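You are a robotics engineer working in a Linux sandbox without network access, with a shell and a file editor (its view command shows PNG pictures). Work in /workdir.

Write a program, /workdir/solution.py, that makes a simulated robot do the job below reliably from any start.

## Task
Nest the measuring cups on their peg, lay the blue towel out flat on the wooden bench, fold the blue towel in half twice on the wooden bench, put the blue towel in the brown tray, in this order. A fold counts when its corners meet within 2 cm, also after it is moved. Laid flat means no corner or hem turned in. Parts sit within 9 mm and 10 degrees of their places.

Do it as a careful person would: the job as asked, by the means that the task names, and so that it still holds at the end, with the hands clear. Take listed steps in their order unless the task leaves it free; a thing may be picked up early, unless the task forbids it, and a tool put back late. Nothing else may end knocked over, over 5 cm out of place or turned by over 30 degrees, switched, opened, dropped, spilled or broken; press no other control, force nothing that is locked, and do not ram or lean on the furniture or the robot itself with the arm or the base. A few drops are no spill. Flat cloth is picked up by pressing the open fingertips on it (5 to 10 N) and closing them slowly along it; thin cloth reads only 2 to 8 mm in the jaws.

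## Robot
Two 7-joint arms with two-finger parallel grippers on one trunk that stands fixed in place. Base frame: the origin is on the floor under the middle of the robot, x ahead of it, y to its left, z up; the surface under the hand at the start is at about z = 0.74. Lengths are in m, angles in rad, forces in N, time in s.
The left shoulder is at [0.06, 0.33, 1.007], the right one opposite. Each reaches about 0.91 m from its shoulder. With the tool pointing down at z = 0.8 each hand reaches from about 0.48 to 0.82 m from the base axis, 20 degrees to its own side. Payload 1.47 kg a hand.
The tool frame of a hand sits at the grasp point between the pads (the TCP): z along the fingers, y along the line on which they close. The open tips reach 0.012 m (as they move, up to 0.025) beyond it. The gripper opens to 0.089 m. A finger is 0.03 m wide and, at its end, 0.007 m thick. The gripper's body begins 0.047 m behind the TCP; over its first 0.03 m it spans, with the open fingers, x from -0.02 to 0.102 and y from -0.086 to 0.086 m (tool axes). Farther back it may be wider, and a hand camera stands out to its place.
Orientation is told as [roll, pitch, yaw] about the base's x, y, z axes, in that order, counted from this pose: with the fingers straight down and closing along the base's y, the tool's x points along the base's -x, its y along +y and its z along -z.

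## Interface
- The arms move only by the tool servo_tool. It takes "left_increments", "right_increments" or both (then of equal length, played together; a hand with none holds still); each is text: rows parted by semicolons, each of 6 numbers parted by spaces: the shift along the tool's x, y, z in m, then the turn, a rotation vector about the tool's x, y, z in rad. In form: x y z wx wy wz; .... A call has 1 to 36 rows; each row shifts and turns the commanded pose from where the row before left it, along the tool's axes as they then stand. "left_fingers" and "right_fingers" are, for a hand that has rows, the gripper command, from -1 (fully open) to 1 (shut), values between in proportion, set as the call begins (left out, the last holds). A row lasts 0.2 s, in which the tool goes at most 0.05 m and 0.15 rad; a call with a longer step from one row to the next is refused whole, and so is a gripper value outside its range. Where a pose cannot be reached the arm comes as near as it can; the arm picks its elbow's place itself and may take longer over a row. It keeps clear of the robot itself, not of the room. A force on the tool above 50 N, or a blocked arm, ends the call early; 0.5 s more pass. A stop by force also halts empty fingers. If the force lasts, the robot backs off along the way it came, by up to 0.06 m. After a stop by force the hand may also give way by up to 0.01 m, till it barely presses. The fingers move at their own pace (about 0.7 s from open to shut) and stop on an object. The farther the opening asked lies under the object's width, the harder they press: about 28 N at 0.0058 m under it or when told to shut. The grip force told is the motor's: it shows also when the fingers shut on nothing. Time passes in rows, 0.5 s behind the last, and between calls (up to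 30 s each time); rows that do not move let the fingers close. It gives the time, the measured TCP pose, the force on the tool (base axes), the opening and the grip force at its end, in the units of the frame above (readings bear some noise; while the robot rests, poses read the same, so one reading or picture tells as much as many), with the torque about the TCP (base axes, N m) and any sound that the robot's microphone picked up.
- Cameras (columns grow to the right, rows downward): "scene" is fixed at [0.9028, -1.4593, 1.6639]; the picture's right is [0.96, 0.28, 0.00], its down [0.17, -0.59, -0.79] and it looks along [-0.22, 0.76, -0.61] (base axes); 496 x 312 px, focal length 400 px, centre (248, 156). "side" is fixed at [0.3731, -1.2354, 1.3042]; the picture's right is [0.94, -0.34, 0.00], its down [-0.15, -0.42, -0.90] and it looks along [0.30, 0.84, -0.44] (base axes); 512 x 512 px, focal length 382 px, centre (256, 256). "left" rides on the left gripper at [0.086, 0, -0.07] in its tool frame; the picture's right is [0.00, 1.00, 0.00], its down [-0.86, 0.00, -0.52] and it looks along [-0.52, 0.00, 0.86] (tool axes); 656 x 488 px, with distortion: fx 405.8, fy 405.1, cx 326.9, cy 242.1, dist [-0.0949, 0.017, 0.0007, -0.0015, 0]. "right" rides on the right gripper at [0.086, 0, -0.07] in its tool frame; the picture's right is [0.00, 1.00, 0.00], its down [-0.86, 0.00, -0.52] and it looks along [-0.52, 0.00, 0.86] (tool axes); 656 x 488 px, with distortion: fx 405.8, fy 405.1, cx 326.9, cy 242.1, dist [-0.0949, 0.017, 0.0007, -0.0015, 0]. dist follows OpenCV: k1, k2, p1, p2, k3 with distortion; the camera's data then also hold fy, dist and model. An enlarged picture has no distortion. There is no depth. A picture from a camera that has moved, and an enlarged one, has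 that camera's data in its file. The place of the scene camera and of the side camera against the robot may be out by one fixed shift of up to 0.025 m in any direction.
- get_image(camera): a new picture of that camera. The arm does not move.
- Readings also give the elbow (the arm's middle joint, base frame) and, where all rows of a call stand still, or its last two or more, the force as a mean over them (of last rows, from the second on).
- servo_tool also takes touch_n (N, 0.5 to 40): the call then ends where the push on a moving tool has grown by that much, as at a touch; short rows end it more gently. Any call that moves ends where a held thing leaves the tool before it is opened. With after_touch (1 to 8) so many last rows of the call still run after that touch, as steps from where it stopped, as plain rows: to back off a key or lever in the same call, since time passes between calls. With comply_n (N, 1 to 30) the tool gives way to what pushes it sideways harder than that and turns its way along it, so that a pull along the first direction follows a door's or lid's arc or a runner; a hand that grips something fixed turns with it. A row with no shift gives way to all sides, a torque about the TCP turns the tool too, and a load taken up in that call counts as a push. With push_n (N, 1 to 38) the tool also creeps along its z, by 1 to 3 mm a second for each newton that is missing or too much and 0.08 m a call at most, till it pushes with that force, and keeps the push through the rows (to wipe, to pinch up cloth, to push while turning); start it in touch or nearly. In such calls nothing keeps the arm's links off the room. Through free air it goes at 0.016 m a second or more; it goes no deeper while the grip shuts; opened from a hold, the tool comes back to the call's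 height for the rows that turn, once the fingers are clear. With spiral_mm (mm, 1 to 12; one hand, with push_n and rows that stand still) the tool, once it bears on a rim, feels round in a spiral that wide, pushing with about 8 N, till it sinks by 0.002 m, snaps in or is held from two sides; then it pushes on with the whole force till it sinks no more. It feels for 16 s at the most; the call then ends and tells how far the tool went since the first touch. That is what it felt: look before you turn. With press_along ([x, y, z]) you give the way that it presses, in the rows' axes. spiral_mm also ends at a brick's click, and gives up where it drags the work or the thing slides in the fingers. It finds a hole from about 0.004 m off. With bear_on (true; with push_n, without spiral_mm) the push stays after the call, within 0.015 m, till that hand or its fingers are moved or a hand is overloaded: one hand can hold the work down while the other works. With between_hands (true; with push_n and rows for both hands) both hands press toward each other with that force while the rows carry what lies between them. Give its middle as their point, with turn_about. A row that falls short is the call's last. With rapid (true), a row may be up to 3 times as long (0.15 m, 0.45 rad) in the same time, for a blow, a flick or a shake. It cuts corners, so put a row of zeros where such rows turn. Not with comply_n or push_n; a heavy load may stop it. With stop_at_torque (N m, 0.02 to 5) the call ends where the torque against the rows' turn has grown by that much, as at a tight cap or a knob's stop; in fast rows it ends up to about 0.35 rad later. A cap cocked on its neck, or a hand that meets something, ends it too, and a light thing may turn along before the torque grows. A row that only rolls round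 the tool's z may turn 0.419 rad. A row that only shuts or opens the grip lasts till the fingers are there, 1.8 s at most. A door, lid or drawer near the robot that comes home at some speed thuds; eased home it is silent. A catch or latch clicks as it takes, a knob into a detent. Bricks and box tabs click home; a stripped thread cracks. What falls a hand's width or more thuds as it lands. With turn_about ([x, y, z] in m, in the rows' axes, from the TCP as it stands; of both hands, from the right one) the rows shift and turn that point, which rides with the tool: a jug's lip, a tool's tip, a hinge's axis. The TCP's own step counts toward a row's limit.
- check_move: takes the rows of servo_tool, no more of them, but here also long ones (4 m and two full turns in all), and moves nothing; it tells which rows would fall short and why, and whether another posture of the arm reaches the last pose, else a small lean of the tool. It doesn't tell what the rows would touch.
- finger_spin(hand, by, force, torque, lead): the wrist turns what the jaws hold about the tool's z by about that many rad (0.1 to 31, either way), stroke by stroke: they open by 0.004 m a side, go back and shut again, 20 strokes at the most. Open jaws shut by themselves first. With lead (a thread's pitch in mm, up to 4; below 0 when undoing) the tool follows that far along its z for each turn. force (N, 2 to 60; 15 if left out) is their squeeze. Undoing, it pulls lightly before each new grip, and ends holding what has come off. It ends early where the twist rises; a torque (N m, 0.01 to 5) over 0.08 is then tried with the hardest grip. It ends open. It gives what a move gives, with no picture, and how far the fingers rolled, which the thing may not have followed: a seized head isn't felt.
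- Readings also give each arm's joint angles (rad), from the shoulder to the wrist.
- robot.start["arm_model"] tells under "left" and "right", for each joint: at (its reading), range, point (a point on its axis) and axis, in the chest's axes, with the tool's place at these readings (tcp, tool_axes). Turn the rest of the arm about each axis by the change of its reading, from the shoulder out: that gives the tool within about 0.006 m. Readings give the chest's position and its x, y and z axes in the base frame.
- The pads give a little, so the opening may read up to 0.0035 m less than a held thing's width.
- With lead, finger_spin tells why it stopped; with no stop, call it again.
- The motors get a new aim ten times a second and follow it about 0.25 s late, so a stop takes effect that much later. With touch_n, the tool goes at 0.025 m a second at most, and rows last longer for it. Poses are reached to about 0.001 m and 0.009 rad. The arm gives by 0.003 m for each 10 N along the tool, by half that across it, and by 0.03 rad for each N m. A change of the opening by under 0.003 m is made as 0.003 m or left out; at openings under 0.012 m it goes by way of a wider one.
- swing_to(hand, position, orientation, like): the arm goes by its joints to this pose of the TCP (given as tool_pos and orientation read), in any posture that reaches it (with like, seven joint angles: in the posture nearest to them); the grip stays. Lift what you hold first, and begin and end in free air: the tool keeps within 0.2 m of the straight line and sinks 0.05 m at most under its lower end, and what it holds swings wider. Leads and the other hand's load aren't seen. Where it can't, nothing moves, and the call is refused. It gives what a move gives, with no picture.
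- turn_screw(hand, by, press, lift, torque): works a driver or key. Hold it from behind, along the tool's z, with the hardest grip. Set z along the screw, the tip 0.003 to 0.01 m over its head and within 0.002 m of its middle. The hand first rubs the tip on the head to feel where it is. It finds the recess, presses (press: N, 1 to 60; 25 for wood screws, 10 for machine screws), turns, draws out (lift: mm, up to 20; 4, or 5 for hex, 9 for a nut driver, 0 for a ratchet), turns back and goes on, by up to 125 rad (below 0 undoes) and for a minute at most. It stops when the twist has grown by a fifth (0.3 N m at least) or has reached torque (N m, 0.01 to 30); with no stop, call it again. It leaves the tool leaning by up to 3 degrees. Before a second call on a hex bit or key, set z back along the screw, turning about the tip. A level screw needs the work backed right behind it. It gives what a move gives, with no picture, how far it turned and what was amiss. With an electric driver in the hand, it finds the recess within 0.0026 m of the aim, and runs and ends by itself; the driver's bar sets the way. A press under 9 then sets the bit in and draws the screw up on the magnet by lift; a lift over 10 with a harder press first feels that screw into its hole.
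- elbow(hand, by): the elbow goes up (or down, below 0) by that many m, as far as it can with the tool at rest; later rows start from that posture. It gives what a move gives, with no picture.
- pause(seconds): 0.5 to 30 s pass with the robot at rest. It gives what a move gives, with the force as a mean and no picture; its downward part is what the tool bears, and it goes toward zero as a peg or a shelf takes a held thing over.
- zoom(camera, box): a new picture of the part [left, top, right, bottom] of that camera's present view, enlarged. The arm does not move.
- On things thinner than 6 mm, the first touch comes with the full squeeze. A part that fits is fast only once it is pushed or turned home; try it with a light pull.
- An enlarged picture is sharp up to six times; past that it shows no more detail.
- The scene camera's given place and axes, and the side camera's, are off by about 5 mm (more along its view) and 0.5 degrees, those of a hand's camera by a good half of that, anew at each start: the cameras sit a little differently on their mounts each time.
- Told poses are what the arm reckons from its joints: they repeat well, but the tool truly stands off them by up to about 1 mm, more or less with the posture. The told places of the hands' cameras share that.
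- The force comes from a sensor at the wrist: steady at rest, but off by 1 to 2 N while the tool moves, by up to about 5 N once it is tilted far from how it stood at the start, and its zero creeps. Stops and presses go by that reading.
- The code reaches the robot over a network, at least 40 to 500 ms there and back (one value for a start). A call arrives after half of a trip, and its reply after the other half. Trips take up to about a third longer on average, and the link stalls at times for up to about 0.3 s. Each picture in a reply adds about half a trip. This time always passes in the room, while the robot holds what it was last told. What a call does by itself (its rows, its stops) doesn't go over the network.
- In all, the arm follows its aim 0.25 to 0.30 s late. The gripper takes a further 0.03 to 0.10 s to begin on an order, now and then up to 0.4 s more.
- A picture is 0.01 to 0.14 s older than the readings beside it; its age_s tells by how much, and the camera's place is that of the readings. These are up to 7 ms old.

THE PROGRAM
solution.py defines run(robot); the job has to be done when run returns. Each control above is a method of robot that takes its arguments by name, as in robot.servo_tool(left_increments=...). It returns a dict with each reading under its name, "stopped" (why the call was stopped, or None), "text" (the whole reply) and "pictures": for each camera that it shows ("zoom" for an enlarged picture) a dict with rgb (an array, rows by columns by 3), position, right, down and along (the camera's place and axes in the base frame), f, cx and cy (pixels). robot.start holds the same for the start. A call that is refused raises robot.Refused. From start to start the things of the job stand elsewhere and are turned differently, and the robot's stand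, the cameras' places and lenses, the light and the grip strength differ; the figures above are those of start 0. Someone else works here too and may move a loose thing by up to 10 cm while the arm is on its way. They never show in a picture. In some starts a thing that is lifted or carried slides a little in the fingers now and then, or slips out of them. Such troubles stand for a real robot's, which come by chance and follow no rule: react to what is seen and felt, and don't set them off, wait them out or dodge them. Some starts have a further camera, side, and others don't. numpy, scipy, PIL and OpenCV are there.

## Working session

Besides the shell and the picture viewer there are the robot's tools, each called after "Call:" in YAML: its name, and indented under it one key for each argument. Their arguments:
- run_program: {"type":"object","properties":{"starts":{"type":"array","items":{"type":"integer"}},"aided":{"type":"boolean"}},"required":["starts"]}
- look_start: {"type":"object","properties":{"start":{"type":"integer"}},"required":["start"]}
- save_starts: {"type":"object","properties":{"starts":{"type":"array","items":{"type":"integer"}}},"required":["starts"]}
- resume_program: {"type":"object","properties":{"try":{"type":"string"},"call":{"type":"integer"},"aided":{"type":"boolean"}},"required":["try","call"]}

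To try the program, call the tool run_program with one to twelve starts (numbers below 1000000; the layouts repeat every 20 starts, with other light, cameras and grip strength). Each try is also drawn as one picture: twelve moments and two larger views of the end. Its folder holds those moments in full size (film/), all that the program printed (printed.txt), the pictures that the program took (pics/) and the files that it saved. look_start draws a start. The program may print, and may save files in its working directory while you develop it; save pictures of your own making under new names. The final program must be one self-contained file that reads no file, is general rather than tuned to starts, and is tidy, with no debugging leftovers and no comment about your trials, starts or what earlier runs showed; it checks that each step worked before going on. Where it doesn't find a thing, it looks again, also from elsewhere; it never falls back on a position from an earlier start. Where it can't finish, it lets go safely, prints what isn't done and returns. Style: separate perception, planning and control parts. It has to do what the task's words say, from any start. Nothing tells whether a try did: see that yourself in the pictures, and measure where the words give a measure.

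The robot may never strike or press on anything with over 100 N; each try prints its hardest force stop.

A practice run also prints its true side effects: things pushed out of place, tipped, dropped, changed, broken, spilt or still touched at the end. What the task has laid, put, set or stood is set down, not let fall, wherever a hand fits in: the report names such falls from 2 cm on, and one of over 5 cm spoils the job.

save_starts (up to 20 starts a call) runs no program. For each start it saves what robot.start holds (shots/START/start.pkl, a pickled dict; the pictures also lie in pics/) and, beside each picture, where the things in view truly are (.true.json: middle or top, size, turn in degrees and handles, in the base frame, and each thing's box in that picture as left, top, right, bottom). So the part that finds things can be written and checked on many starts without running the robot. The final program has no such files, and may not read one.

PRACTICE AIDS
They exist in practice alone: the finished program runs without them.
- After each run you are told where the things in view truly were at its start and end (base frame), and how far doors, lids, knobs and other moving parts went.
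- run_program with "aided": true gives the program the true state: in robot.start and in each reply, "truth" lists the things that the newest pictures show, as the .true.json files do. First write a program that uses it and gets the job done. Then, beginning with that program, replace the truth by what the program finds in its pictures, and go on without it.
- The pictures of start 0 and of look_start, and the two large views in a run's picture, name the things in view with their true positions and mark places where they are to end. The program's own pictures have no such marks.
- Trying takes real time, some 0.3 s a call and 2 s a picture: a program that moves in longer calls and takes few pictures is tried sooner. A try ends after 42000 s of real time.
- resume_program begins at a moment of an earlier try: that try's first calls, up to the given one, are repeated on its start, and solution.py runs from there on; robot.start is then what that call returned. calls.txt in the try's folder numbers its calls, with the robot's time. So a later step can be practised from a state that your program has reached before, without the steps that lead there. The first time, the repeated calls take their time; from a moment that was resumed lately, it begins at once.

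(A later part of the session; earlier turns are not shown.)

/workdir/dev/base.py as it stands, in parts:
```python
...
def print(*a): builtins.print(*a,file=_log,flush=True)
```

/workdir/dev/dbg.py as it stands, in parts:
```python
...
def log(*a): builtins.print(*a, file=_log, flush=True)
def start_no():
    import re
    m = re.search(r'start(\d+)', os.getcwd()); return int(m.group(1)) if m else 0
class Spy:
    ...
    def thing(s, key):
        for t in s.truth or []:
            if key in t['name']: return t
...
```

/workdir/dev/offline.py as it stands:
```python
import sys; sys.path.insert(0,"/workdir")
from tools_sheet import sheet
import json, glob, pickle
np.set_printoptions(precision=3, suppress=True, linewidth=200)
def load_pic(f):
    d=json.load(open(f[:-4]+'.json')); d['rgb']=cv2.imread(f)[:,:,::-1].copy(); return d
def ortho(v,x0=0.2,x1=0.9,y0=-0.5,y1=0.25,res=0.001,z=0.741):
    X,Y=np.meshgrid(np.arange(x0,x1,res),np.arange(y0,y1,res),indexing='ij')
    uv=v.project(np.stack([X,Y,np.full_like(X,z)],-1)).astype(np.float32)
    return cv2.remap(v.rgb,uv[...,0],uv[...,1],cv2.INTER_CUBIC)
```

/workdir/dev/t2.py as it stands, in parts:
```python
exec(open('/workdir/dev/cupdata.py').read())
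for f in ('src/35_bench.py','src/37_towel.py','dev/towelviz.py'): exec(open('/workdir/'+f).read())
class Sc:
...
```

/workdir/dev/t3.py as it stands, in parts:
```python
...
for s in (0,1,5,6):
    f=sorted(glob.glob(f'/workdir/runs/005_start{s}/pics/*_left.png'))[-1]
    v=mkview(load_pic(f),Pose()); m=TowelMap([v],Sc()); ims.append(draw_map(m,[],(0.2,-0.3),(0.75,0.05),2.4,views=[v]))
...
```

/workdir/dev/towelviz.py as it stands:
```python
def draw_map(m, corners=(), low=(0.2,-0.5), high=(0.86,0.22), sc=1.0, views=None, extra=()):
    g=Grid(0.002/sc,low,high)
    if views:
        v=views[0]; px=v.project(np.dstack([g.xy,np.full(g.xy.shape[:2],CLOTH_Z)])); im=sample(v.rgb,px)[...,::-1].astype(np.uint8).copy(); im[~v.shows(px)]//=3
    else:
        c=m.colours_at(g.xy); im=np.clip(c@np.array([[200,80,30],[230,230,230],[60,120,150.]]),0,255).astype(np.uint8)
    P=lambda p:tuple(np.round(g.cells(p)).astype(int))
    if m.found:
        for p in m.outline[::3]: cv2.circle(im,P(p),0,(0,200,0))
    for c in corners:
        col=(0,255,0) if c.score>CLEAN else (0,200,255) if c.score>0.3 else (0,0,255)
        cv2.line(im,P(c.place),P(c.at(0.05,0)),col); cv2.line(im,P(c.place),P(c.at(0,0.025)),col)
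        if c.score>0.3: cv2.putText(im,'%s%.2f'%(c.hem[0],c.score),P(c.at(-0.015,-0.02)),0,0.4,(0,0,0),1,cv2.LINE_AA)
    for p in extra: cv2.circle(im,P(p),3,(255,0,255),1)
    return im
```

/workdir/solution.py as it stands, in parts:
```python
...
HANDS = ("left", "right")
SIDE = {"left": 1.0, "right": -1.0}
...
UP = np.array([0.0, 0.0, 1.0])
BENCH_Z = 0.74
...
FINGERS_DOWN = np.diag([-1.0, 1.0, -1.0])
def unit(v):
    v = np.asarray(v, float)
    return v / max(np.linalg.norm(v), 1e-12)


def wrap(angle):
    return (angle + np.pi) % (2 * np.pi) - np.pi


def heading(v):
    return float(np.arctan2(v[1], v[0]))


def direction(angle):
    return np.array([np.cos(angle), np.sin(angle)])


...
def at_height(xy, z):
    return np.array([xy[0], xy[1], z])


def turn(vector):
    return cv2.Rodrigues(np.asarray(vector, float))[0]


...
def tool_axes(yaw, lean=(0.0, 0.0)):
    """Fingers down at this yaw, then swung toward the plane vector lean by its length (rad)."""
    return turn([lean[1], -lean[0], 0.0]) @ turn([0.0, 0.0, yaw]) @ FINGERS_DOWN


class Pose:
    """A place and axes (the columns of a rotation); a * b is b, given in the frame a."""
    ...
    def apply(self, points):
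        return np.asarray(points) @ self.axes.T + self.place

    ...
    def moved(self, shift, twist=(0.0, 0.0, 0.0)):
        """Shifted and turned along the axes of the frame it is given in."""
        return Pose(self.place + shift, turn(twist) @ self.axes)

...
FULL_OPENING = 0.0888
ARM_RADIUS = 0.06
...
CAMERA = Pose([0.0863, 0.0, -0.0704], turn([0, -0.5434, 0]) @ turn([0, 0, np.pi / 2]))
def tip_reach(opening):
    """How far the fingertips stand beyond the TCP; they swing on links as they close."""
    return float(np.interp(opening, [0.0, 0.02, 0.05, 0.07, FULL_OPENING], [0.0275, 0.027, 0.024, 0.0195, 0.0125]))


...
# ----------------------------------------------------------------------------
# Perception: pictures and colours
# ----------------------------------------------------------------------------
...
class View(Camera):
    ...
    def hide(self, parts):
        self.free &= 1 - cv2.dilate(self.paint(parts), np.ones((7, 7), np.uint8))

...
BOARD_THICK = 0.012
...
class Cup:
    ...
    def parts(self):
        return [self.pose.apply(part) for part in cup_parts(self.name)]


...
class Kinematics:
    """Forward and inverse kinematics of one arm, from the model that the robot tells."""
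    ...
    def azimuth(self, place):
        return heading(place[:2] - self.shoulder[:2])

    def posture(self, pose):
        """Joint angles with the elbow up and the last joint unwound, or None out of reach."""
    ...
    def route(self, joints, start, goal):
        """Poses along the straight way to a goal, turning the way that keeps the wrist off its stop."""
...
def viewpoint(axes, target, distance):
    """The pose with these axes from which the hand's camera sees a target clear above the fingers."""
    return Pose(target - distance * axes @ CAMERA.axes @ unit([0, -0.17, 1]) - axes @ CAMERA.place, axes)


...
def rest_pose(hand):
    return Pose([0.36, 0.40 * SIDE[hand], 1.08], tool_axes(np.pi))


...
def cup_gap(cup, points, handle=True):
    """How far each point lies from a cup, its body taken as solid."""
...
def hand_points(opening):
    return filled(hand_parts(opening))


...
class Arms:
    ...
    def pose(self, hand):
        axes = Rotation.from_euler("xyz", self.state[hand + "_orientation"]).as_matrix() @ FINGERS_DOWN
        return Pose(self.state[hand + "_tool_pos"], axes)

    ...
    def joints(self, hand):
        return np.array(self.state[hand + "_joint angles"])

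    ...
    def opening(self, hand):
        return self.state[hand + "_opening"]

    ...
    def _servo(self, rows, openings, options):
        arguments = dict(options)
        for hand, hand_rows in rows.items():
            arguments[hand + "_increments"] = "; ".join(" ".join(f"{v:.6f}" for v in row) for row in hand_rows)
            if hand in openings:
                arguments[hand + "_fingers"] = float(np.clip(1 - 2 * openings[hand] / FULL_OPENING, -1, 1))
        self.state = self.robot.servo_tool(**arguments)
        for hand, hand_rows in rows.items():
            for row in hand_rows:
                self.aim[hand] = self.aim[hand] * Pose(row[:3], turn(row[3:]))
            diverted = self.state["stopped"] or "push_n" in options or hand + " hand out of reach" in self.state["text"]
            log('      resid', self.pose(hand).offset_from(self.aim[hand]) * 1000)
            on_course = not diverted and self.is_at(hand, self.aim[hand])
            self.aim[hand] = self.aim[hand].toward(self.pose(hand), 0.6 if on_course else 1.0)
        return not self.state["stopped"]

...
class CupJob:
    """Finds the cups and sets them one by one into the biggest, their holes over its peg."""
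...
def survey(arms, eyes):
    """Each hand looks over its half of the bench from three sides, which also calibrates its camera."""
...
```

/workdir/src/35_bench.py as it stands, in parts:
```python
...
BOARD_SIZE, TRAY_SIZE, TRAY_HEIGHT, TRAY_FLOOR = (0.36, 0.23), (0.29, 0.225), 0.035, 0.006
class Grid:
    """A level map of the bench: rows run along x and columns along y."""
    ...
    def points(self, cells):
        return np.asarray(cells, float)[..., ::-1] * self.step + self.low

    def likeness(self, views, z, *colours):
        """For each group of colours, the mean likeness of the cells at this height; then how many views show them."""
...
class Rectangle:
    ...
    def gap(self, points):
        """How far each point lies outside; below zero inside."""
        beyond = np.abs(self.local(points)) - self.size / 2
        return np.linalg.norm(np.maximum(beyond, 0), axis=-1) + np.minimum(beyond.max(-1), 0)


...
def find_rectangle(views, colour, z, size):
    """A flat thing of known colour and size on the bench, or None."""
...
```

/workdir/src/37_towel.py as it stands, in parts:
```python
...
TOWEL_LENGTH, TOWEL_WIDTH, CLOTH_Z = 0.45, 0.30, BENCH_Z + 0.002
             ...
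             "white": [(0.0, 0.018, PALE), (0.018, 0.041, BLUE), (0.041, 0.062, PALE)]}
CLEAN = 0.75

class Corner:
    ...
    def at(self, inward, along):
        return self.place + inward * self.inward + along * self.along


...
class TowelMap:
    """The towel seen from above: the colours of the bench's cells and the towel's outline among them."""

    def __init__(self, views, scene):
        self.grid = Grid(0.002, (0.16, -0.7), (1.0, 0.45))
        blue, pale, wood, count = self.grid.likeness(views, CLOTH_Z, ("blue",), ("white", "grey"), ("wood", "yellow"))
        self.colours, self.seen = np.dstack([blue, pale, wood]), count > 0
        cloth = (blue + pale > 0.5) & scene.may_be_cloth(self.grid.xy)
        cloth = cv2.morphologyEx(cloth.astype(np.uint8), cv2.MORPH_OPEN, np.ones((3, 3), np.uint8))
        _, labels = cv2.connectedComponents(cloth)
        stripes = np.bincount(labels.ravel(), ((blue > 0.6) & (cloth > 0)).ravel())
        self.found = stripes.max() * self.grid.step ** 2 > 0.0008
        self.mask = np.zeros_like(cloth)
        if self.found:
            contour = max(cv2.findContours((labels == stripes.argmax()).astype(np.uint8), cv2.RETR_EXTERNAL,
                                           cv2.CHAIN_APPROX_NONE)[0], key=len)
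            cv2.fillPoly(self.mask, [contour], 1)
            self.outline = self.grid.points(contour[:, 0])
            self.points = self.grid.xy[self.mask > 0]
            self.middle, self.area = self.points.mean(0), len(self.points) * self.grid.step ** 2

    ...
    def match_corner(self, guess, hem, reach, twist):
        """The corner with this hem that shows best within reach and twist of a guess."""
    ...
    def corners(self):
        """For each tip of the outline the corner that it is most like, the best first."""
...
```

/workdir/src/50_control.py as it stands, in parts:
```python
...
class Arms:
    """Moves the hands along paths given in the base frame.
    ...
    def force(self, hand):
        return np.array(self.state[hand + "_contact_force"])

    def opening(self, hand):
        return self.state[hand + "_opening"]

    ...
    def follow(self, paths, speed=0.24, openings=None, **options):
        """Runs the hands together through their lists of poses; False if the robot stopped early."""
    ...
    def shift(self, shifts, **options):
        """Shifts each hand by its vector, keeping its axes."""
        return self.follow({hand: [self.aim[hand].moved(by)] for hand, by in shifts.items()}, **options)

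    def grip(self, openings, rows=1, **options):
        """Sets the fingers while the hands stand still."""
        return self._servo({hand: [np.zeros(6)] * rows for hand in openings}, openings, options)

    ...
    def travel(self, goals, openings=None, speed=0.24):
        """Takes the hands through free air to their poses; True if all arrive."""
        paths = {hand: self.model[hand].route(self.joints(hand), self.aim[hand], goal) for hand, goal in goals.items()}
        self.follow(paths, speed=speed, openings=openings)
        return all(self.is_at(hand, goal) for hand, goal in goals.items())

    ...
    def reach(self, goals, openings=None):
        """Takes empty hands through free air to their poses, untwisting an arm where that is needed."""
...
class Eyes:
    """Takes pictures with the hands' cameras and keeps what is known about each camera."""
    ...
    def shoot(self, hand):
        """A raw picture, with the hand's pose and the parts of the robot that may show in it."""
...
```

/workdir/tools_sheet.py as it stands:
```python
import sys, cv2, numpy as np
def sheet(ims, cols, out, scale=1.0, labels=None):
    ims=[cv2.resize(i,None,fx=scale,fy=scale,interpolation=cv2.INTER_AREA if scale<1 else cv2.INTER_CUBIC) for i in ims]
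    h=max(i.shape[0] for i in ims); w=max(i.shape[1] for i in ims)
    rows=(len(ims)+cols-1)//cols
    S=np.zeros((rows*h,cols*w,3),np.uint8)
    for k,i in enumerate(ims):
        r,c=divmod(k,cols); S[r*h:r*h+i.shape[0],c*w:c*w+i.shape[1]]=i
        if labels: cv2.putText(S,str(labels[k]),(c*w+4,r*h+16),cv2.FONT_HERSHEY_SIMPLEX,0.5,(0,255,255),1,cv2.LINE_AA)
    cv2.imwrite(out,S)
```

```bash
cd /workdir && python3 - <<'E'
import re
s=open('src/37_towel.py').read()
s=s.replace('''    def __init__(self, views, scene):
        self.grid = Grid(0.002, (0.16, -0.7), (1.0, 0.45))
''','''    def __init__(self, views, scene, low=(0.16, -0.7), high=(1.0, 0.45)):
        self.grid, self.views = Grid(0.002, low, high), views
''').replace('CLEAN = 0.75','CLEAN = 0.83')
s+='''
    def hidden(self):
        """The points of the outline beyond which the views show nothing."""
        beside = cv2.dilate((~self.seen).astype(np.uint8), np.ones((9, 9), np.uint8))
        return self.grid.xy[(beside > 0) & (self.mask > 0)]
'''
open('src/37_towel.py','w').write(s)
s=open('src/35_bench.py').read()
s+='''

def find_bench_edge(views):
    """How far ahead of the robot the bench begins."""
    grid = Grid(0.003, (0.12, -0.4), (0.42, 0.3))
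    wood, count = grid.likeness(views, BENCH_Z, ("wood",))
    share = (wood > 0.6).sum(1) / np.maximum((count > 0).sum(1), 1)
    step = [share[row:row + 6].min() - share[row - 6:row].mean() for row in range(6, len(share) - 6)]
    return float(grid.xy[6 + np.argmax(step), 0, 0])
'''
open('src/35_bench.py','w').write(s)
E
cat > src/44_plan_towel.py <<'E'


# ----------------------------------------------------------------------------
# Planning: the towel
# ----------------------------------------------------------------------------
PINCH_OPENING = 0.05
HAND_BALLS = np.array([[0, side * 0.03, z, radius] for side in (1, -1) for z, radius in ((-0.015, 0.03), (-0.075, 0.042), (-0.125, 0.042))]
                      + [[0.086, 0, -0.07, 0.032]])


class Scene:
    """What stands around the towel, and the free lane between the tray and the cups."""

    def __init__(self, edge, tray, board, cups):
        self.edge, self.tray, self.board, self.cups = edge, tray, board, cups
        self.parts = [part for cup in cups for part in cup.parts()]
        self.right = tray.corners()[:, 1].max()
        self.left = min([board.corners()[:, 1].min()] + [part[:, 1].min() for part in self.parts])
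        self.lane = (self.left + self.right) / 2

    def may_be_cloth(self, xy):
        return (xy[..., 0] > self.edge) & (self.board.gap(xy) > 0.004)

    def room(self, points):
        """The least gap between these points and the tray's rim, the board and the cups."""
        rim = np.maximum(np.abs(self.tray.gap(points) + 0.005) - 0.008, points[:, 2] - BENCH_Z - TRAY_HEIGHT)
        board = np.maximum(self.board.gap(points), points[:, 2] - BENCH_Z - BOARD_THICK)
        return min(gaps.min() for gaps in [rim, board] + [cup_gap(cup, points) - 0.01 for cup in self.cups])


def clearance(models, poses):
    """The gap between the two arms with their hands at these poses."""
    def balls(hand):
        joints = models[hand].posture(poses[hand])
        arm = models[hand].balls(joints) if joints is not None else np.zeros((0, 3))
        return np.r_[np.c_[arm, np.full(len(arm), ARM_RADIUS)], np.c_[poses[hand].apply(HAND_BALLS[:, :3]), HAND_BALLS[:, 3]]]

    left, right = balls("left")[:, None], balls("right")[None]
    return (np.linalg.norm((left - right)[..., :3], axis=-1) - left[..., 3] - right[..., 3]).min()


def leaning(model, place, camera, way=None, least=0.0):
    """The pose with the camera toward this side that leans no more than reach demands."""
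    way = direction(model.azimuth(place)) if way is None else np.asarray(way)
    for lean in np.arange(least, 1.5, 0.05):
        pose = Pose(place, tool_axes(heading(-np.asarray(camera)), lean * way))
        if model.strain(pose) < 0.95:
            break
    return pose


def overhead(model, target):
    """A viewpoint over a point of the bench from which the picture runs along the lane."""
    across = np.array([0.0, -model.side])
    for distance, lean in [(0.52, 0.0), (0.5, 0.15), (0.48, 0.3), (0.46, 0.45), (0.45, 0.6), (0.45, 0.8)]:
        axes = tool_axes(heading(-across), 0.37 * across + lean * direction(model.azimuth(target)))
        pose = viewpoint(axes, at_height(target, BENCH_Z), distance)
        if model.strain(pose) < 0.95:
            break
    return pose


class Pinch:
    """A hand's grip on the cloth; hem_side tells whether the hem leaves it on the camera's side (1) or opposite (-1)."""

    def __init__(self, hand, pose, corner, hem_side, inset, cost):
        self.hand, self.pose, self.corner, self.hem_side, self.inset, self.cost = hand, pose, corner, hem_side, inset, cost

    def moved_to(self, corner):
        """The same grip on the corner as it is seen anew."""
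        twist = wrap(heading(corner.inward) - heading(self.corner.inward)) * UP
        change = Pose(at_height(corner.place, 0), turn(twist)) * Pose(-at_height(self.corner.place, 0))
        return Pinch(self.hand, change * self.pose, corner, self.hem_side, self.inset, self.cost)

    def camera_for(self, hem):
        """The side on which the camera has to be for the hem to leave this way."""
        return self.hem_side * np.asarray(hem)


def pinches(model, hand, scene, corner, style="hem"):
    """The ways in which a hand can pinch a corner, the best first."""
    if style == "hem":
        place, hem_way, inset = corner.at(0.015, 0.018), corner.along, 0.018
    elif style == "pleat":
        diagonal = unit(TOWEL_LENGTH * corner.inward + TOWEL_WIDTH * corner.along)
        place, hem_way, inset = corner.place + 0.032 * diagonal, -diagonal, 0.012
    elif style == "tip":
        place, hem_way, inset = corner.at(0.014, 0.014), unit(corner.along - corner.inward), 0.012
    else:
        place, hem_way, inset = corner.at(0.018, 0.015), -corner.inward, 0.018
    found = []
    for side in (1, -1):
        outward = hem_way * np.sign(hem_way @ direction(model.azimuth(place)))
        for lean in (0.0, 0.15, 0.3):
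            axes = tool_axes(heading(-side * hem_way), lean * outward)
            pose = Pose(at_height(place, BENCH_Z + 0.015 * lean) - tip_reach(PINCH_OPENING) * axes[:, 2], axes)
            strain = model.strain(pose)
            if strain < 0.97:
                tips = pose.apply([[0, 0.03, 0], [0, -0.03, 0]])
                if scene.room(pose.apply(hand_points(PINCH_OPENING))) > 0.003 and tips[:, 0].min() > scene.edge - 0.012:
                    found.append(Pinch(hand, pose, corner, side, inset, max(strain, 0.6) + 2 * lean + 0.2 * (side > 0)))
                break
    return sorted(found, key=lambda pinch: pinch.cost)
E
cat > src/70_toweljob.py <<'E'


# ----------------------------------------------------------------------------
# Control: the towel
# ----------------------------------------------------------------------------
class TowelJob:
    """Lays the towel out, folds it twice and puts it in the tray."""

    def __init__(self, arms, eyes, scene):
        self.arms, self.eyes, self.scene, self.models = arms, eyes, scene, arms.model
        self.held = {}
        self.middle = np.array([scene.edge + 0.26, scene.lane])

    # Looking

    def view(self, hand):
        view = self.eyes.look(hand)
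        view.hide(self.scene.parts)
        return view

    def lift_clear(self, hands):
        self.arms.shift({hand: max(0.9 - self.arms.place(hand)[2], 0.0) * UP for hand in hands})

    def look(self):
        """A map of the towel, from a hand that is free."""
        free = [hand for hand in ("right", "left") if hand not in self.held]
        self.lift_clear(free)
        target, views = np.array([self.scene.edge + 0.26, self.scene.lane]), []
        for _ in range(2):
            goals = {hand: rest_pose(hand) for hand in free}
            goals[free[0]] = overhead(self.models[free[0]], target)
            self.arms.reach(goals, {hand: FULL_OPENING for hand in free})
            views.append(self.view(free[0]))
            towel = TowelMap(views, self.scene)
            if self.held or not towel.found or len(towel.hidden()) < 10:
                break
            target = towel.hidden().mean(0)
        towel.best = towel.corners() if towel.found else []
        record(self, towel)
        return towel

    # Handling

    def holds(self):
        return all(self.arms.opening(hand) > 0.0008 for hand in self.held)

    def pinch(self, pinches):
        """Pinches corners with one hand or two; True if every hand has cloth."""
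        pinches = {pinch.hand: pinch for pinch in pinches}
        goals = {hand: rest_pose(hand) for hand in HANDS if hand not in self.held}
        goals.update({hand: pinch.pose.moved(0.11 * UP) for hand, pinch in pinches.items()})
        if not self.arms.reach(goals, {hand: PINCH_OPENING for hand in pinches}):
            log('  not reached')
            return False
        for hand, pinch in pinches.items():
            if pinch.corner.score > CLEAN:
                near = TowelMap([self.view(hand)], self.scene, pinch.corner.place - 0.12, pinch.corner.place + 0.12)
                corner = near.match_corner(near.match_corner(pinch.corner, pinch.corner.hem, 0.015, 0.2), pinch.corner.hem, 0.003, 0.04)
                log('  close', hand, round(corner.score, 2), (corner.place - pinch.corner.place) * 1000, truth_of(self, corner))
                if corner.score > 0.6:
                    pinches[hand] = pinch.moved_to(corner)
        self.arms.follow({hand: [pinch.pose.moved(0.05 * UP), pinch.pose.moved(0.006 * UP)] for hand, pinch in pinches.items()}, speed=0.12)
        self.arms.grip({hand: PINCH_OPENING for hand in pinches}, rows=4, push_n=6)
        self.arms.grip({hand: 0.0 for hand in pinches}, rows=4, push_n=6)
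        self.held.update(pinches)
        self.arms.shift({hand: 0.04 * UP for hand in pinches}, speed=0.1)
        for hand in pinches: self.eyes.shoot(hand)
        log('  PINCH', {hand: self.arms.opening(hand) for hand in pinches})
        return self.holds()

    def let_go(self):
        if self.held:
            self.arms.grip({hand: PINCH_OPENING for hand in self.held})
            self.lift_clear(self.held)
        self.held = {}

    def trail(self):
        """Hangs the towel from the hand that holds it and draws it out along the lane."""
        (hand, pinch), = self.held.items()
        model, y = self.models[hand], self.scene.lane + 0.04 * SIDE[hand]
        camera = pinch.camera_for([0.0, -SIDE[hand]])
        self.arms.shift({hand: at_height((self.middle - self.arms.place(hand)[:2]) / 2, 0.17)})
        self.arms.travel({hand: leaning(model, [0.5, y, 1.27], camera, (1, 0))})
        self.arms.follow({hand: [leaning(model, [x, y, z], camera, (1, 0)) for x, z in (
            (0.73, 1.26), (0.68, 1.17), (0.58, 1.05), (0.45, 0.92), (self.scene.edge + 0.03, 0.79))]})
        return self.holds()

    def across(self, x, z, span, y=None):
        """Poses for both hands side by side, with the hem between them."""
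        y = self.scene.lane if y is None else y
        places = {hand: np.array([x, y + SIDE[hand] * span / 2, z]) for hand in HANDS}
        cameras = {hand: self.held[hand].camera_for([0.0, -SIDE[hand]]) for hand in HANDS}
        lean = max(np.arccos(-leaning(self.models[hand], places[hand], cameras[hand], (1, 0)).axes[2, 2]) for hand in HANDS)
        return {hand: leaning(self.models[hand], places[hand], cameras[hand], (1, 0), lean) for hand in HANDS}

    def run_through(self, stations, **options):
        return self.arms.follow({hand: [station[hand] for station in stations] for hand in HANDS}, **options)

    def hang(self):
        """Lifts the towel by the two corners held and draws the hem taut; gives its span."""
        now = {hand: self.arms.aim[hand] for hand in HANDS}
        apart = (now["left"].place - now["right"].place)[:2]
        full = TOWEL_WIDTH - sum(pinch.inset for pinch in self.held.values())
        span = np.clip(np.linalg.norm(apart), 0.2, full - 0.02)
        goal = self.across(0.45, 1.1, span)
        routes = {hand: self.models[hand].route(self.arms.joints(hand), now[hand], goal[hand]) for hand in HANDS}
        for left, right in zip(routes["left"], routes["right"]):
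            middle, way = (left.place + right.place) / 2, unit(left.place - right.place)
            left.place, right.place = middle + way * span / 2, middle - way * span / 2
        self.arms.follow(routes)
        self.run_through([self.across(0.45, 1.25, span)])
        self.run_through([self.across(0.45, 1.25, full)], speed=0.025, touch_n=3)
        span = float(np.linalg.norm(self.arms.place("left") - self.arms.place("right")))
        log('  SPAN', round(span, 3), 'of', round(full, 3), self.arms.force('left'), self.arms.force('right'))
        self.arms.robot.towel()
        return span

    def spread(self, away):
        """Lays the towel down the lane from the two corners held, and lets them go."""
        span = self.hang()
        near = self.scene.edge + 0.03
        if away:
            way = [(0.27, 1.24), (0.29, 1.19), (0.38, 1.08), (0.55, 0.9), (near + 0.43, 0.785)]
        else:
            way = [(0.76, 1.24), (0.74, 1.18), (0.64, 1.07), (0.45, 0.88), (near, 0.782)]
        if self.holds():
            self.run_through([self.across(x, z, span) for x, z in way], speed=0.2)
        self.let_go()

    # Laying flat

    def options(self, corner, style="hem"):
        return sorted((pinch for hand in HANDS if hand not in self.held
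                       for pinch in pinches(self.models[hand], hand, self.scene, corner, style)), key=lambda pinch: pinch.cost)

    def best_pair(self, firsts, seconds):
        pairs = [(first, second) for first in firsts for second in seconds if first.hand != second.hand]
        for pair in sorted(pairs, key=lambda pair: pair[0].cost + pair[1].cost):
            poses = {pinch.hand: pinch.pose for pinch in pair}
            if poses["left"].place[1] > poses["right"].place[1] - 0.2 and clearance(self.models, poses) > 0.015:
                return pair
        return None

    def flatten_step(self, style):
        towel = self.look()
        clean = [corner for corner in towel.best if corner.score > CLEAN]
        if len(clean) == 4 and towel.area > 0.125:
            return True
        if self.held:
            (hand, first), = self.held.items()
            first.pose = self.arms.pose(hand)
            for corner in clean:
                pair = corner.hem == first.corner.hem and self.best_pair([first], self.options(corner))
                if pair:
                    log('ACTION second')
                    if self.pinch(pair[1:]):
                        self.spread(away=True)
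                    break
            self.let_go()
            return False
        self.middle = towel.middle
        for k, corner in enumerate(sorted(clean, key=lambda corner: corner.place[0])):
            for other in clean:
                pair = other is not corner and other.hem == corner.hem and self.best_pair(self.options(corner), self.options(other))
                if pair:
                    log('ACTION pair')
                    if self.pinch(pair):
                        self.spread(away=False)
                    self.let_go()
                    return False
        for corner in towel.best:
            options = self.options(corner, style if corner.score > CLEAN else "tip")
            if options:
                log('ACTION single', style if corner.score > CLEAN else 'blind', round(corner.score, 2), options[0].hand, options[0].hem_side, truth_of(self, corner))
                if not (self.pinch(options[:1]) and self.trail() and corner.score > CLEAN):
                    self.let_go()
                break
        return False
E
cat > dev/towel_dbg.py <<'E'
def truth_of(job, corner):
    t = job.arms.robot.thing('towel')
    if not t: return ''
    K = np.array(t['own_corners']); k = np.linalg.norm(K[:, :2] - corner.place, axis=1).argmin()
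    return '%s true#%d err %s z%.3f' % (corner.hem, k, np.round((corner.place - K[k, :2]) * 1000), K[k, 2])
NLOOK = [0]
def record(job, towel):
    r = job.arms.robot; t = r.thing('towel'); NLOOK[0] += 1
    log('LOOK', NLOOK[0], 'call', r.n, 't=%.0f' % r.t, 'held', {h: p.corner.hem for h, p in job.held.items()}, 'area %.3f' % (towel.area if towel.found else 0), 'open', t and t.get('lies_open'),
        [('%.2f' % c.score, truth_of(job, c)) for c in towel.best if c.score > 0.7], t and t['own_corners'])
    y = job.scene.lane
    im = draw_map(towel, towel.best, (0.2, y - 0.3), (0.84, y + 0.3), views=towel.views, extra=t['own_corners'] if t else ())
    cv2.imwrite('map_%02d.png' % NLOOK[0], im)
def setup(robot, cups=False):
    r = Spy(robot); arms = Arms(r); eyes = Eyes(arms)
    views = survey(arms, eyes)
    job = CupJob(arms, eyes, views['left'])
    tray = find_rectangle(views['right'], 'brown', BENCH_Z + 0.02, TRAY_SIZE)
    edge = find_bench_edge(views['left'] + views['right'])
    if cups:
        arms.travel({'right': rest_pose('right')}); log('CUPS', job.run())
    scene = Scene(edge, tray, job.board, [c for c in job.cups.values() if c and (cups or job.board.gap(c.pose.place) < 0)])
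    log('SCENE edge %.3f lane %.3f %.3f' % (edge, scene.right, scene.left))
    return r, arms, eyes, TowelJob(arms, eyes, scene)
E
cat > dev/run_t1.py <<'E'
def run(robot):
    r, arms, eyes, job = setup(robot)
    style = STYLES[start_no()]
    flat = False
    while r.t < 150 and not flat:
        flat = job.flatten_step(style)
    job.let_go(); log('RESULT', flat); print('RESULT', flat)
STYLES = dict(zip([1,3,4,6,9,10,11,14,15,16,18,19], ['pleat', 'hem', 'side'] * 4))
E
sed -i "/resid/d" src/50_control.py
cat > mkt.sh <<'E'
#!/bin/bash
cd /workdir; ./mk.sh src/00* src/20* src/3* src/4* src/50* src/60* src/7* src/90* dev/dbg.py dev/towelviz.py dev/towel_dbg.py "$@"
E
chmod +x mkt.sh; ./mkt.sh dev/run_t1.py
cat > dev/t4.py <<'E'
exec(open('/workdir/solution.py').read().split('# ---- development only')[0]); exec(open('/workdir/dev/offline.py').read())
st=pickle.load(open('/workdir/shots/1/start.pkl','rb')); M={h:Kinematics(st,h) for h in HANDS}
for h in HANDS:
    for y in (-0.15,0.0):
        p=overhead(M[h],np.array([0.53,y])); print(h,y,p.place,p.axes[:,2],M[h].strain(p),(p*CAMERA).place)
for h in HANDS:
  for cam in (1,-1):
    for x,z in [(0.27,1.24),(0.29,1.19),(0.45,1.25),(0.76,1.24),(0.74,1.18),(0.64,1.07),(0.73,0.785),(0.26,0.782)]:
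        p=leaning(M[h],np.array([x,-0.1+SIDE[h]*0.13,z]),[0,cam*SIDE[h]],(1,0)); print(h,cam,x,z,round(np.arccos(-p.axes[2,2]),2),round(M[h].strain(p),2),M[h].posture(p))
E
python3 dev/t4.py
```

```text
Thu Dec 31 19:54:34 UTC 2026
left -0.15 [ 0.53  -0.098  1.163] [ 0.    -0.362 -0.932] 0.6612940741687369 [ 0.53  -0.153  1.26 ]
left 0.0 [0.53  0.052 1.163] [ 0.    -0.362 -0.932] 0.4321663221767065 [ 0.53  -0.003  1.26 ]
right -0.15 [ 0.53  -0.202  1.163] [ 0.     0.362 -0.932] 0.5381850315452785 [ 0.53  -0.147  1.26 ]
right 0.0 [ 0.53  -0.052  1.163] [ 0.     0.362 -0.932] 0.4321301611395896 [0.53  0.003 1.26 ]
left 1 0.27 1.24 0.0 0.92 [ 0.96  -0.211  0.     1.458  0.     1.894  2.531]
left 1 0.29 1.19 0.0 0.9 [ 0.917 -0.255  0.     1.659  0.     1.737  2.487]
left 1 0.45 1.25 0.05 0.81 [ 0.675  0.284 -0.002  0.832 -0.033  1.986  2.229]
left 1 0.76 1.24 0.85 0.93 [ 0.531  0.652 -0.07   0.712 -0.377  1.03   2.131]
left 1 0.74 1.18 0.65 0.84 [ 0.525  0.641 -0.055  0.785 -0.282  1.143  2.102]
left 1 0.64 1.07 0.1 0.76 [ 0.499  0.648 -0.008  0.857 -0.042  1.549  2.063]
left 1 0.73 0.785 0.1 0.83 [ 0.439  1.151 -0.014  0.798 -0.033  1.101  2.018]
left 1 0.26 0.782 0.0 0.93 [ 0.983  0.025 -0.     2.645  0.     0.472  2.553]
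left -1 0.27 1.24 0.0 0.22 [ 0.96  -0.211  0.     1.458  0.     1.894 -0.611]
left -1 0.29 1.19 0.0 0.24 [ 0.917 -0.255  0.     1.66   0.     1.737 -0.654]
left -1 0.45 1.25 0.05 0.79 [ 0.675  0.284 -0.002  0.832 -0.033  1.986 -0.912]
left -1 0.76 1.24 0.85 0.93 [ 0.531  0.651 -0.07   0.713 -0.377  1.03  -1.01 ]
left -1 0.74 1.18 0.65 0.84 [ 0.525  0.641 -0.055  0.786 -0.282  1.143 -1.039]
left -1 0.64 1.07 0.1 0.76 [ 0.499  0.648 -0.008  0.857 -0.042  1.548 -1.079]
left -1 0.73 0.785 0.1 0.82 [ 0.439  1.151 -0.014  0.799 -0.033  1.101 -1.124]
left -1 0.26 0.782 0.0 0.82 [ 0.983  0.025 -0.     2.645  0.     0.472 -0.588]
right 1 0.27 1.24 0.0 0.73 [ 0.444 -0.611  0.     1.764  0.     1.988  2.015]
right 1 0.29 1.19 0.0 0.72 [ 0.41  -0.65   0.     1.955  0.     1.836  1.981]
right 1 0.45 1.25 0.0 0.66 [ 0.251 -0.063 -0.     1.271  0.     1.934  1.822]
right 1 0.76 1.24 0.6 0.94 [ 0.18   0.571 -0.016  0.697 -0.09   1.282  1.739]
right 1 0.74 1.18 0.4 0.91 [ 0.173  0.597 -0.011  0.73  -0.059  1.42   1.733]
right 1 0.64 1.07 0.0 0.63 [ 0.171  0.419 -0.     1.193  0.     1.53   1.741]
right 1 0.73 0.785 0.0 0.63 [ 0.148  0.935 -0.     1.168  0.     1.039  1.719]
right 1 0.26 0.782 1.45 1.06 [ 1.844  0.567  0.     2.988 -1.367  1.35  -1.163]
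right -1 0.27 1.24 0.0 0.41 [ 0.444 -0.611 -0.     1.764  0.     1.988 -1.127]
right -1 0.29 1.19 0.0 0.42 [ 0.41  -0.649  0.     1.955  0.     1.835 -1.161]
right -1 0.45 1.25 0.0 0.48 [ 0.251 -0.063 -0.     1.27   0.     1.934 -1.32 ]
right -1 0.76 1.24 0.6 0.95 [ 0.18   0.572 -0.016  0.695 -0.09   1.283 -1.403]
right -1 0.74 1.18 0.4 0.91 [ 0.173  0.598 -0.011  0.728 -0.059  1.42  -1.408]
right -1 0.64 1.07 0.0 0.51 [ 0.171  0.419 -0.     1.192  0.     1.53  -1.4  ]
right -1 0.73 0.785 0.0 0.52 [ 0.148  0.935 -0.     1.167  0.     1.039 -1.423]
right -1 0.26 0.782 1.45 1.06 [ 1.844  0.567  0.     2.988 -1.367  1.351  1.978]
```

```bash
cd /workdir && python3 - <<'E'
s=open('src/44_plan_towel.py').read()
a=s.index('def leaning'); b=s.index('def overhead')
s=s[:a]+'''def leaning(models, places, cameras):
    """Poses at these places, each with its camera toward the side given, all leaning as little as reach allows."""
    inward = max(place[0] for place in places.values()) < 0.4 and min(place[2] for place in places.values()) < 1.0
    best = (np.inf, None)
    for lean in np.arange(0.0, -0.5, -0.05) if inward else np.arange(0.0, 1.5, 0.05):
        poses = {hand: Pose(place, tool_axes(heading(-np.asarray(cameras[hand])), (lean, 0.0))) for hand, place in places.items()}
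        strain = max(models[hand].strain(pose) for hand, pose in poses.items())
        if strain < 0.96:
            return poses
        if strain < best[0] or best[0] == np.inf:
            best = strain, poses
    return best[1]


'''+s[b:]
open('src/44_plan_towel.py','w').write(s)
s=open('src/70_toweljob.py').read()
a=s.index('    def trail'); b=s.index('    def run_through')
s=s[:a]+'''    def trail(self):
        """Hangs the towel from the hand that holds it and draws it out along the lane."""
        (hand,) = self.held
        y = self.scene.lane + 0.04 * SIDE[hand]
        self.arms.shift({hand: at_height((self.middle - self.arms.place(hand)[:2]) / 2, 0.17)})
        self.arms.travel(self.across(0.5, 1.27, 0.0, y))
        self.run_through([self.across(x, z, 0.0, y) for x, z in (
            (0.73, 1.26), (0.68, 1.17), (0.58, 1.05), (0.45, 0.92), (self.scene.edge + 0.03, 0.79))])
        return self.holds()

    def across(self, x, z, span, y=None):
        """Poses for the hands that hold the towel, side by side with the hem between them."""
        y = self.scene.lane if y is None else y
        return leaning(self.models, {hand: np.array([x, y + SIDE[hand] * span / 2, z]) for hand in self.held},
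                       {hand: pinch.camera_for([0.0, -SIDE[hand]]) for hand, pinch in self.held.items()})

'''+s[b:]
s=s.replace("for station in stations] for hand in HANDS}","for station in stations] for hand in stations[0]}").replace("(0.76, 1.24), (0.74, 1.18), (0.64, 1.07)","(0.79, 1.24), (0.77, 1.18), (0.66, 1.07)")
open('src/70_toweljob.py','w').write(s)
E
./mkt.sh dev/run_t1.py
cat > dev/fake.py <<'E'
"""A kinematic stand-in for the robot, to catch plain coding errors before a try."""
import pickle, sys, os
os.makedirs('/workdir/tmp/fake_start1', exist_ok=True); os.chdir('/workdir/tmp/fake_start1'); open('log.txt','w').close()
exec(open('/workdir/solution.py').read()); exec(open('/workdir/dev/offline.py').read())
class Fake:
    class Refused(Exception): pass
    def __init__(s, run):
        s.start = pickle.load(open('/workdir/shots/1/start.pkl','rb')); s.st = dict(s.start); s.st.pop('pictures')
        s.M = {h: Kinematics(s.start, h) for h in HANDS}
        s.pics = {h: [load_pic(f) for f in sorted(glob.glob(f'/workdir/runs/{run}/pics/*_{h}.png'))][1:5] for h in HANDS}
        s.top = {h: [load_pic('/workdir/runs/'+f) for f in sys.argv[2:]] for h in HANDS}; s.n = 0
    def pose(s,h): return Pose(s.st[h+'_tool_pos'], Rotation.from_euler('xyz', s.st[h+'_orientation']).as_matrix() @ FINGERS_DOWN)
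    def put(s,h,p):
        s.st[h+'_tool_pos']=list(p.place); s.st[h+'_orientation']=list(Rotation.from_matrix(p.axes@FINGERS_DOWN).as_euler('xyz'))
        j=s.M[h].posture(p)
        if j is None: print('OUT OF REACH',h,p.place,p.axes[:,2])
        else: s.st[h+'_joint angles']=list(j)
    def servo_tool(s, **kw):
        for h in HANDS:
            if h+'_increments' in kw:
                p=s.pose(h); rows=[np.array(r.split(),float) for r in kw[h+'_increments'].split(';')]
                for r in rows:
                    assert np.linalg.norm(r[:3])<=0.05*(3 if kw.get('rapid') else 1) and np.linalg.norm(r[3:])<=0.15*(3 if kw.get('rapid') else 1); p=p*Pose(r[:3],turn(r[3:]))
                s.put(h,p)
                if h+'_fingers' in kw: s.st[h+'_opening']=max(0.003,(1-kw[h+'_fingers'])/2*FULL_OPENING)
        s.st['time']+=0.5+0.2*len(rows); return dict(s.st,stopped=None,text='')
    def pause(s,seconds): return dict(s.st,stopped=None,text='')
    def swing_to(s,hand,position,orientation,like): s.put(hand,Pose(position,Rotation.from_euler('xyz',orientation).as_matrix()@FINGERS_DOWN)); return s.pause(0)
    def get_image(s,camera):
        if camera not in HANDS: return {'pictures':{}}
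        if s.pics[camera]: return {'pictures':{camera:s.pics[camera].pop(0)}}
        if s.st[camera+'_tool_pos'][2]>1.05: s.n+=1
        return {'pictures':{camera:s.top[camera][(s.n-1)//1%len(s.top[camera])]}}
run(Fake(sys.argv[1]))
E
python3 dev/fake.py 013_start7 006_start0/pics/032_left.png 006_start5/pics/032_left.png 2>&1 | tail; grep -v '^#' tmp/fake_start1/log.txt | cut -c1-200 | head -30
```

```text
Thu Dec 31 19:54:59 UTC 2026
RESULT False
SCENE edge 0.216 lane -0.352 0.126
LOOK 1 call 16 t=16 held {} area 0.030 open None [] None
ACTION single blind 0.5 right -1 
  PINCH {'right': 0.003}
LOOK 2 call 32 t=46 held {} area 0.030 open None [] None
ACTION single blind 0.5 right -1 
  PINCH {'right': 0.003}
LOOK 3 call 48 t=75 held {} area 0.030 open None [] None
ACTION single blind 0.5 right -1 
  PINCH {'right': 0.003}
LOOK 4 call 64 t=105 held {} area 0.030 open None [] None
ACTION single blind 0.5 right -1 
  PINCH {'right': 0.003}
LOOK 5 call 80 t=134 held {} area 0.030 open None [] None
ACTION single blind 0.5 right -1 
  PINCH {'right': 0.003}
RESULT False
```

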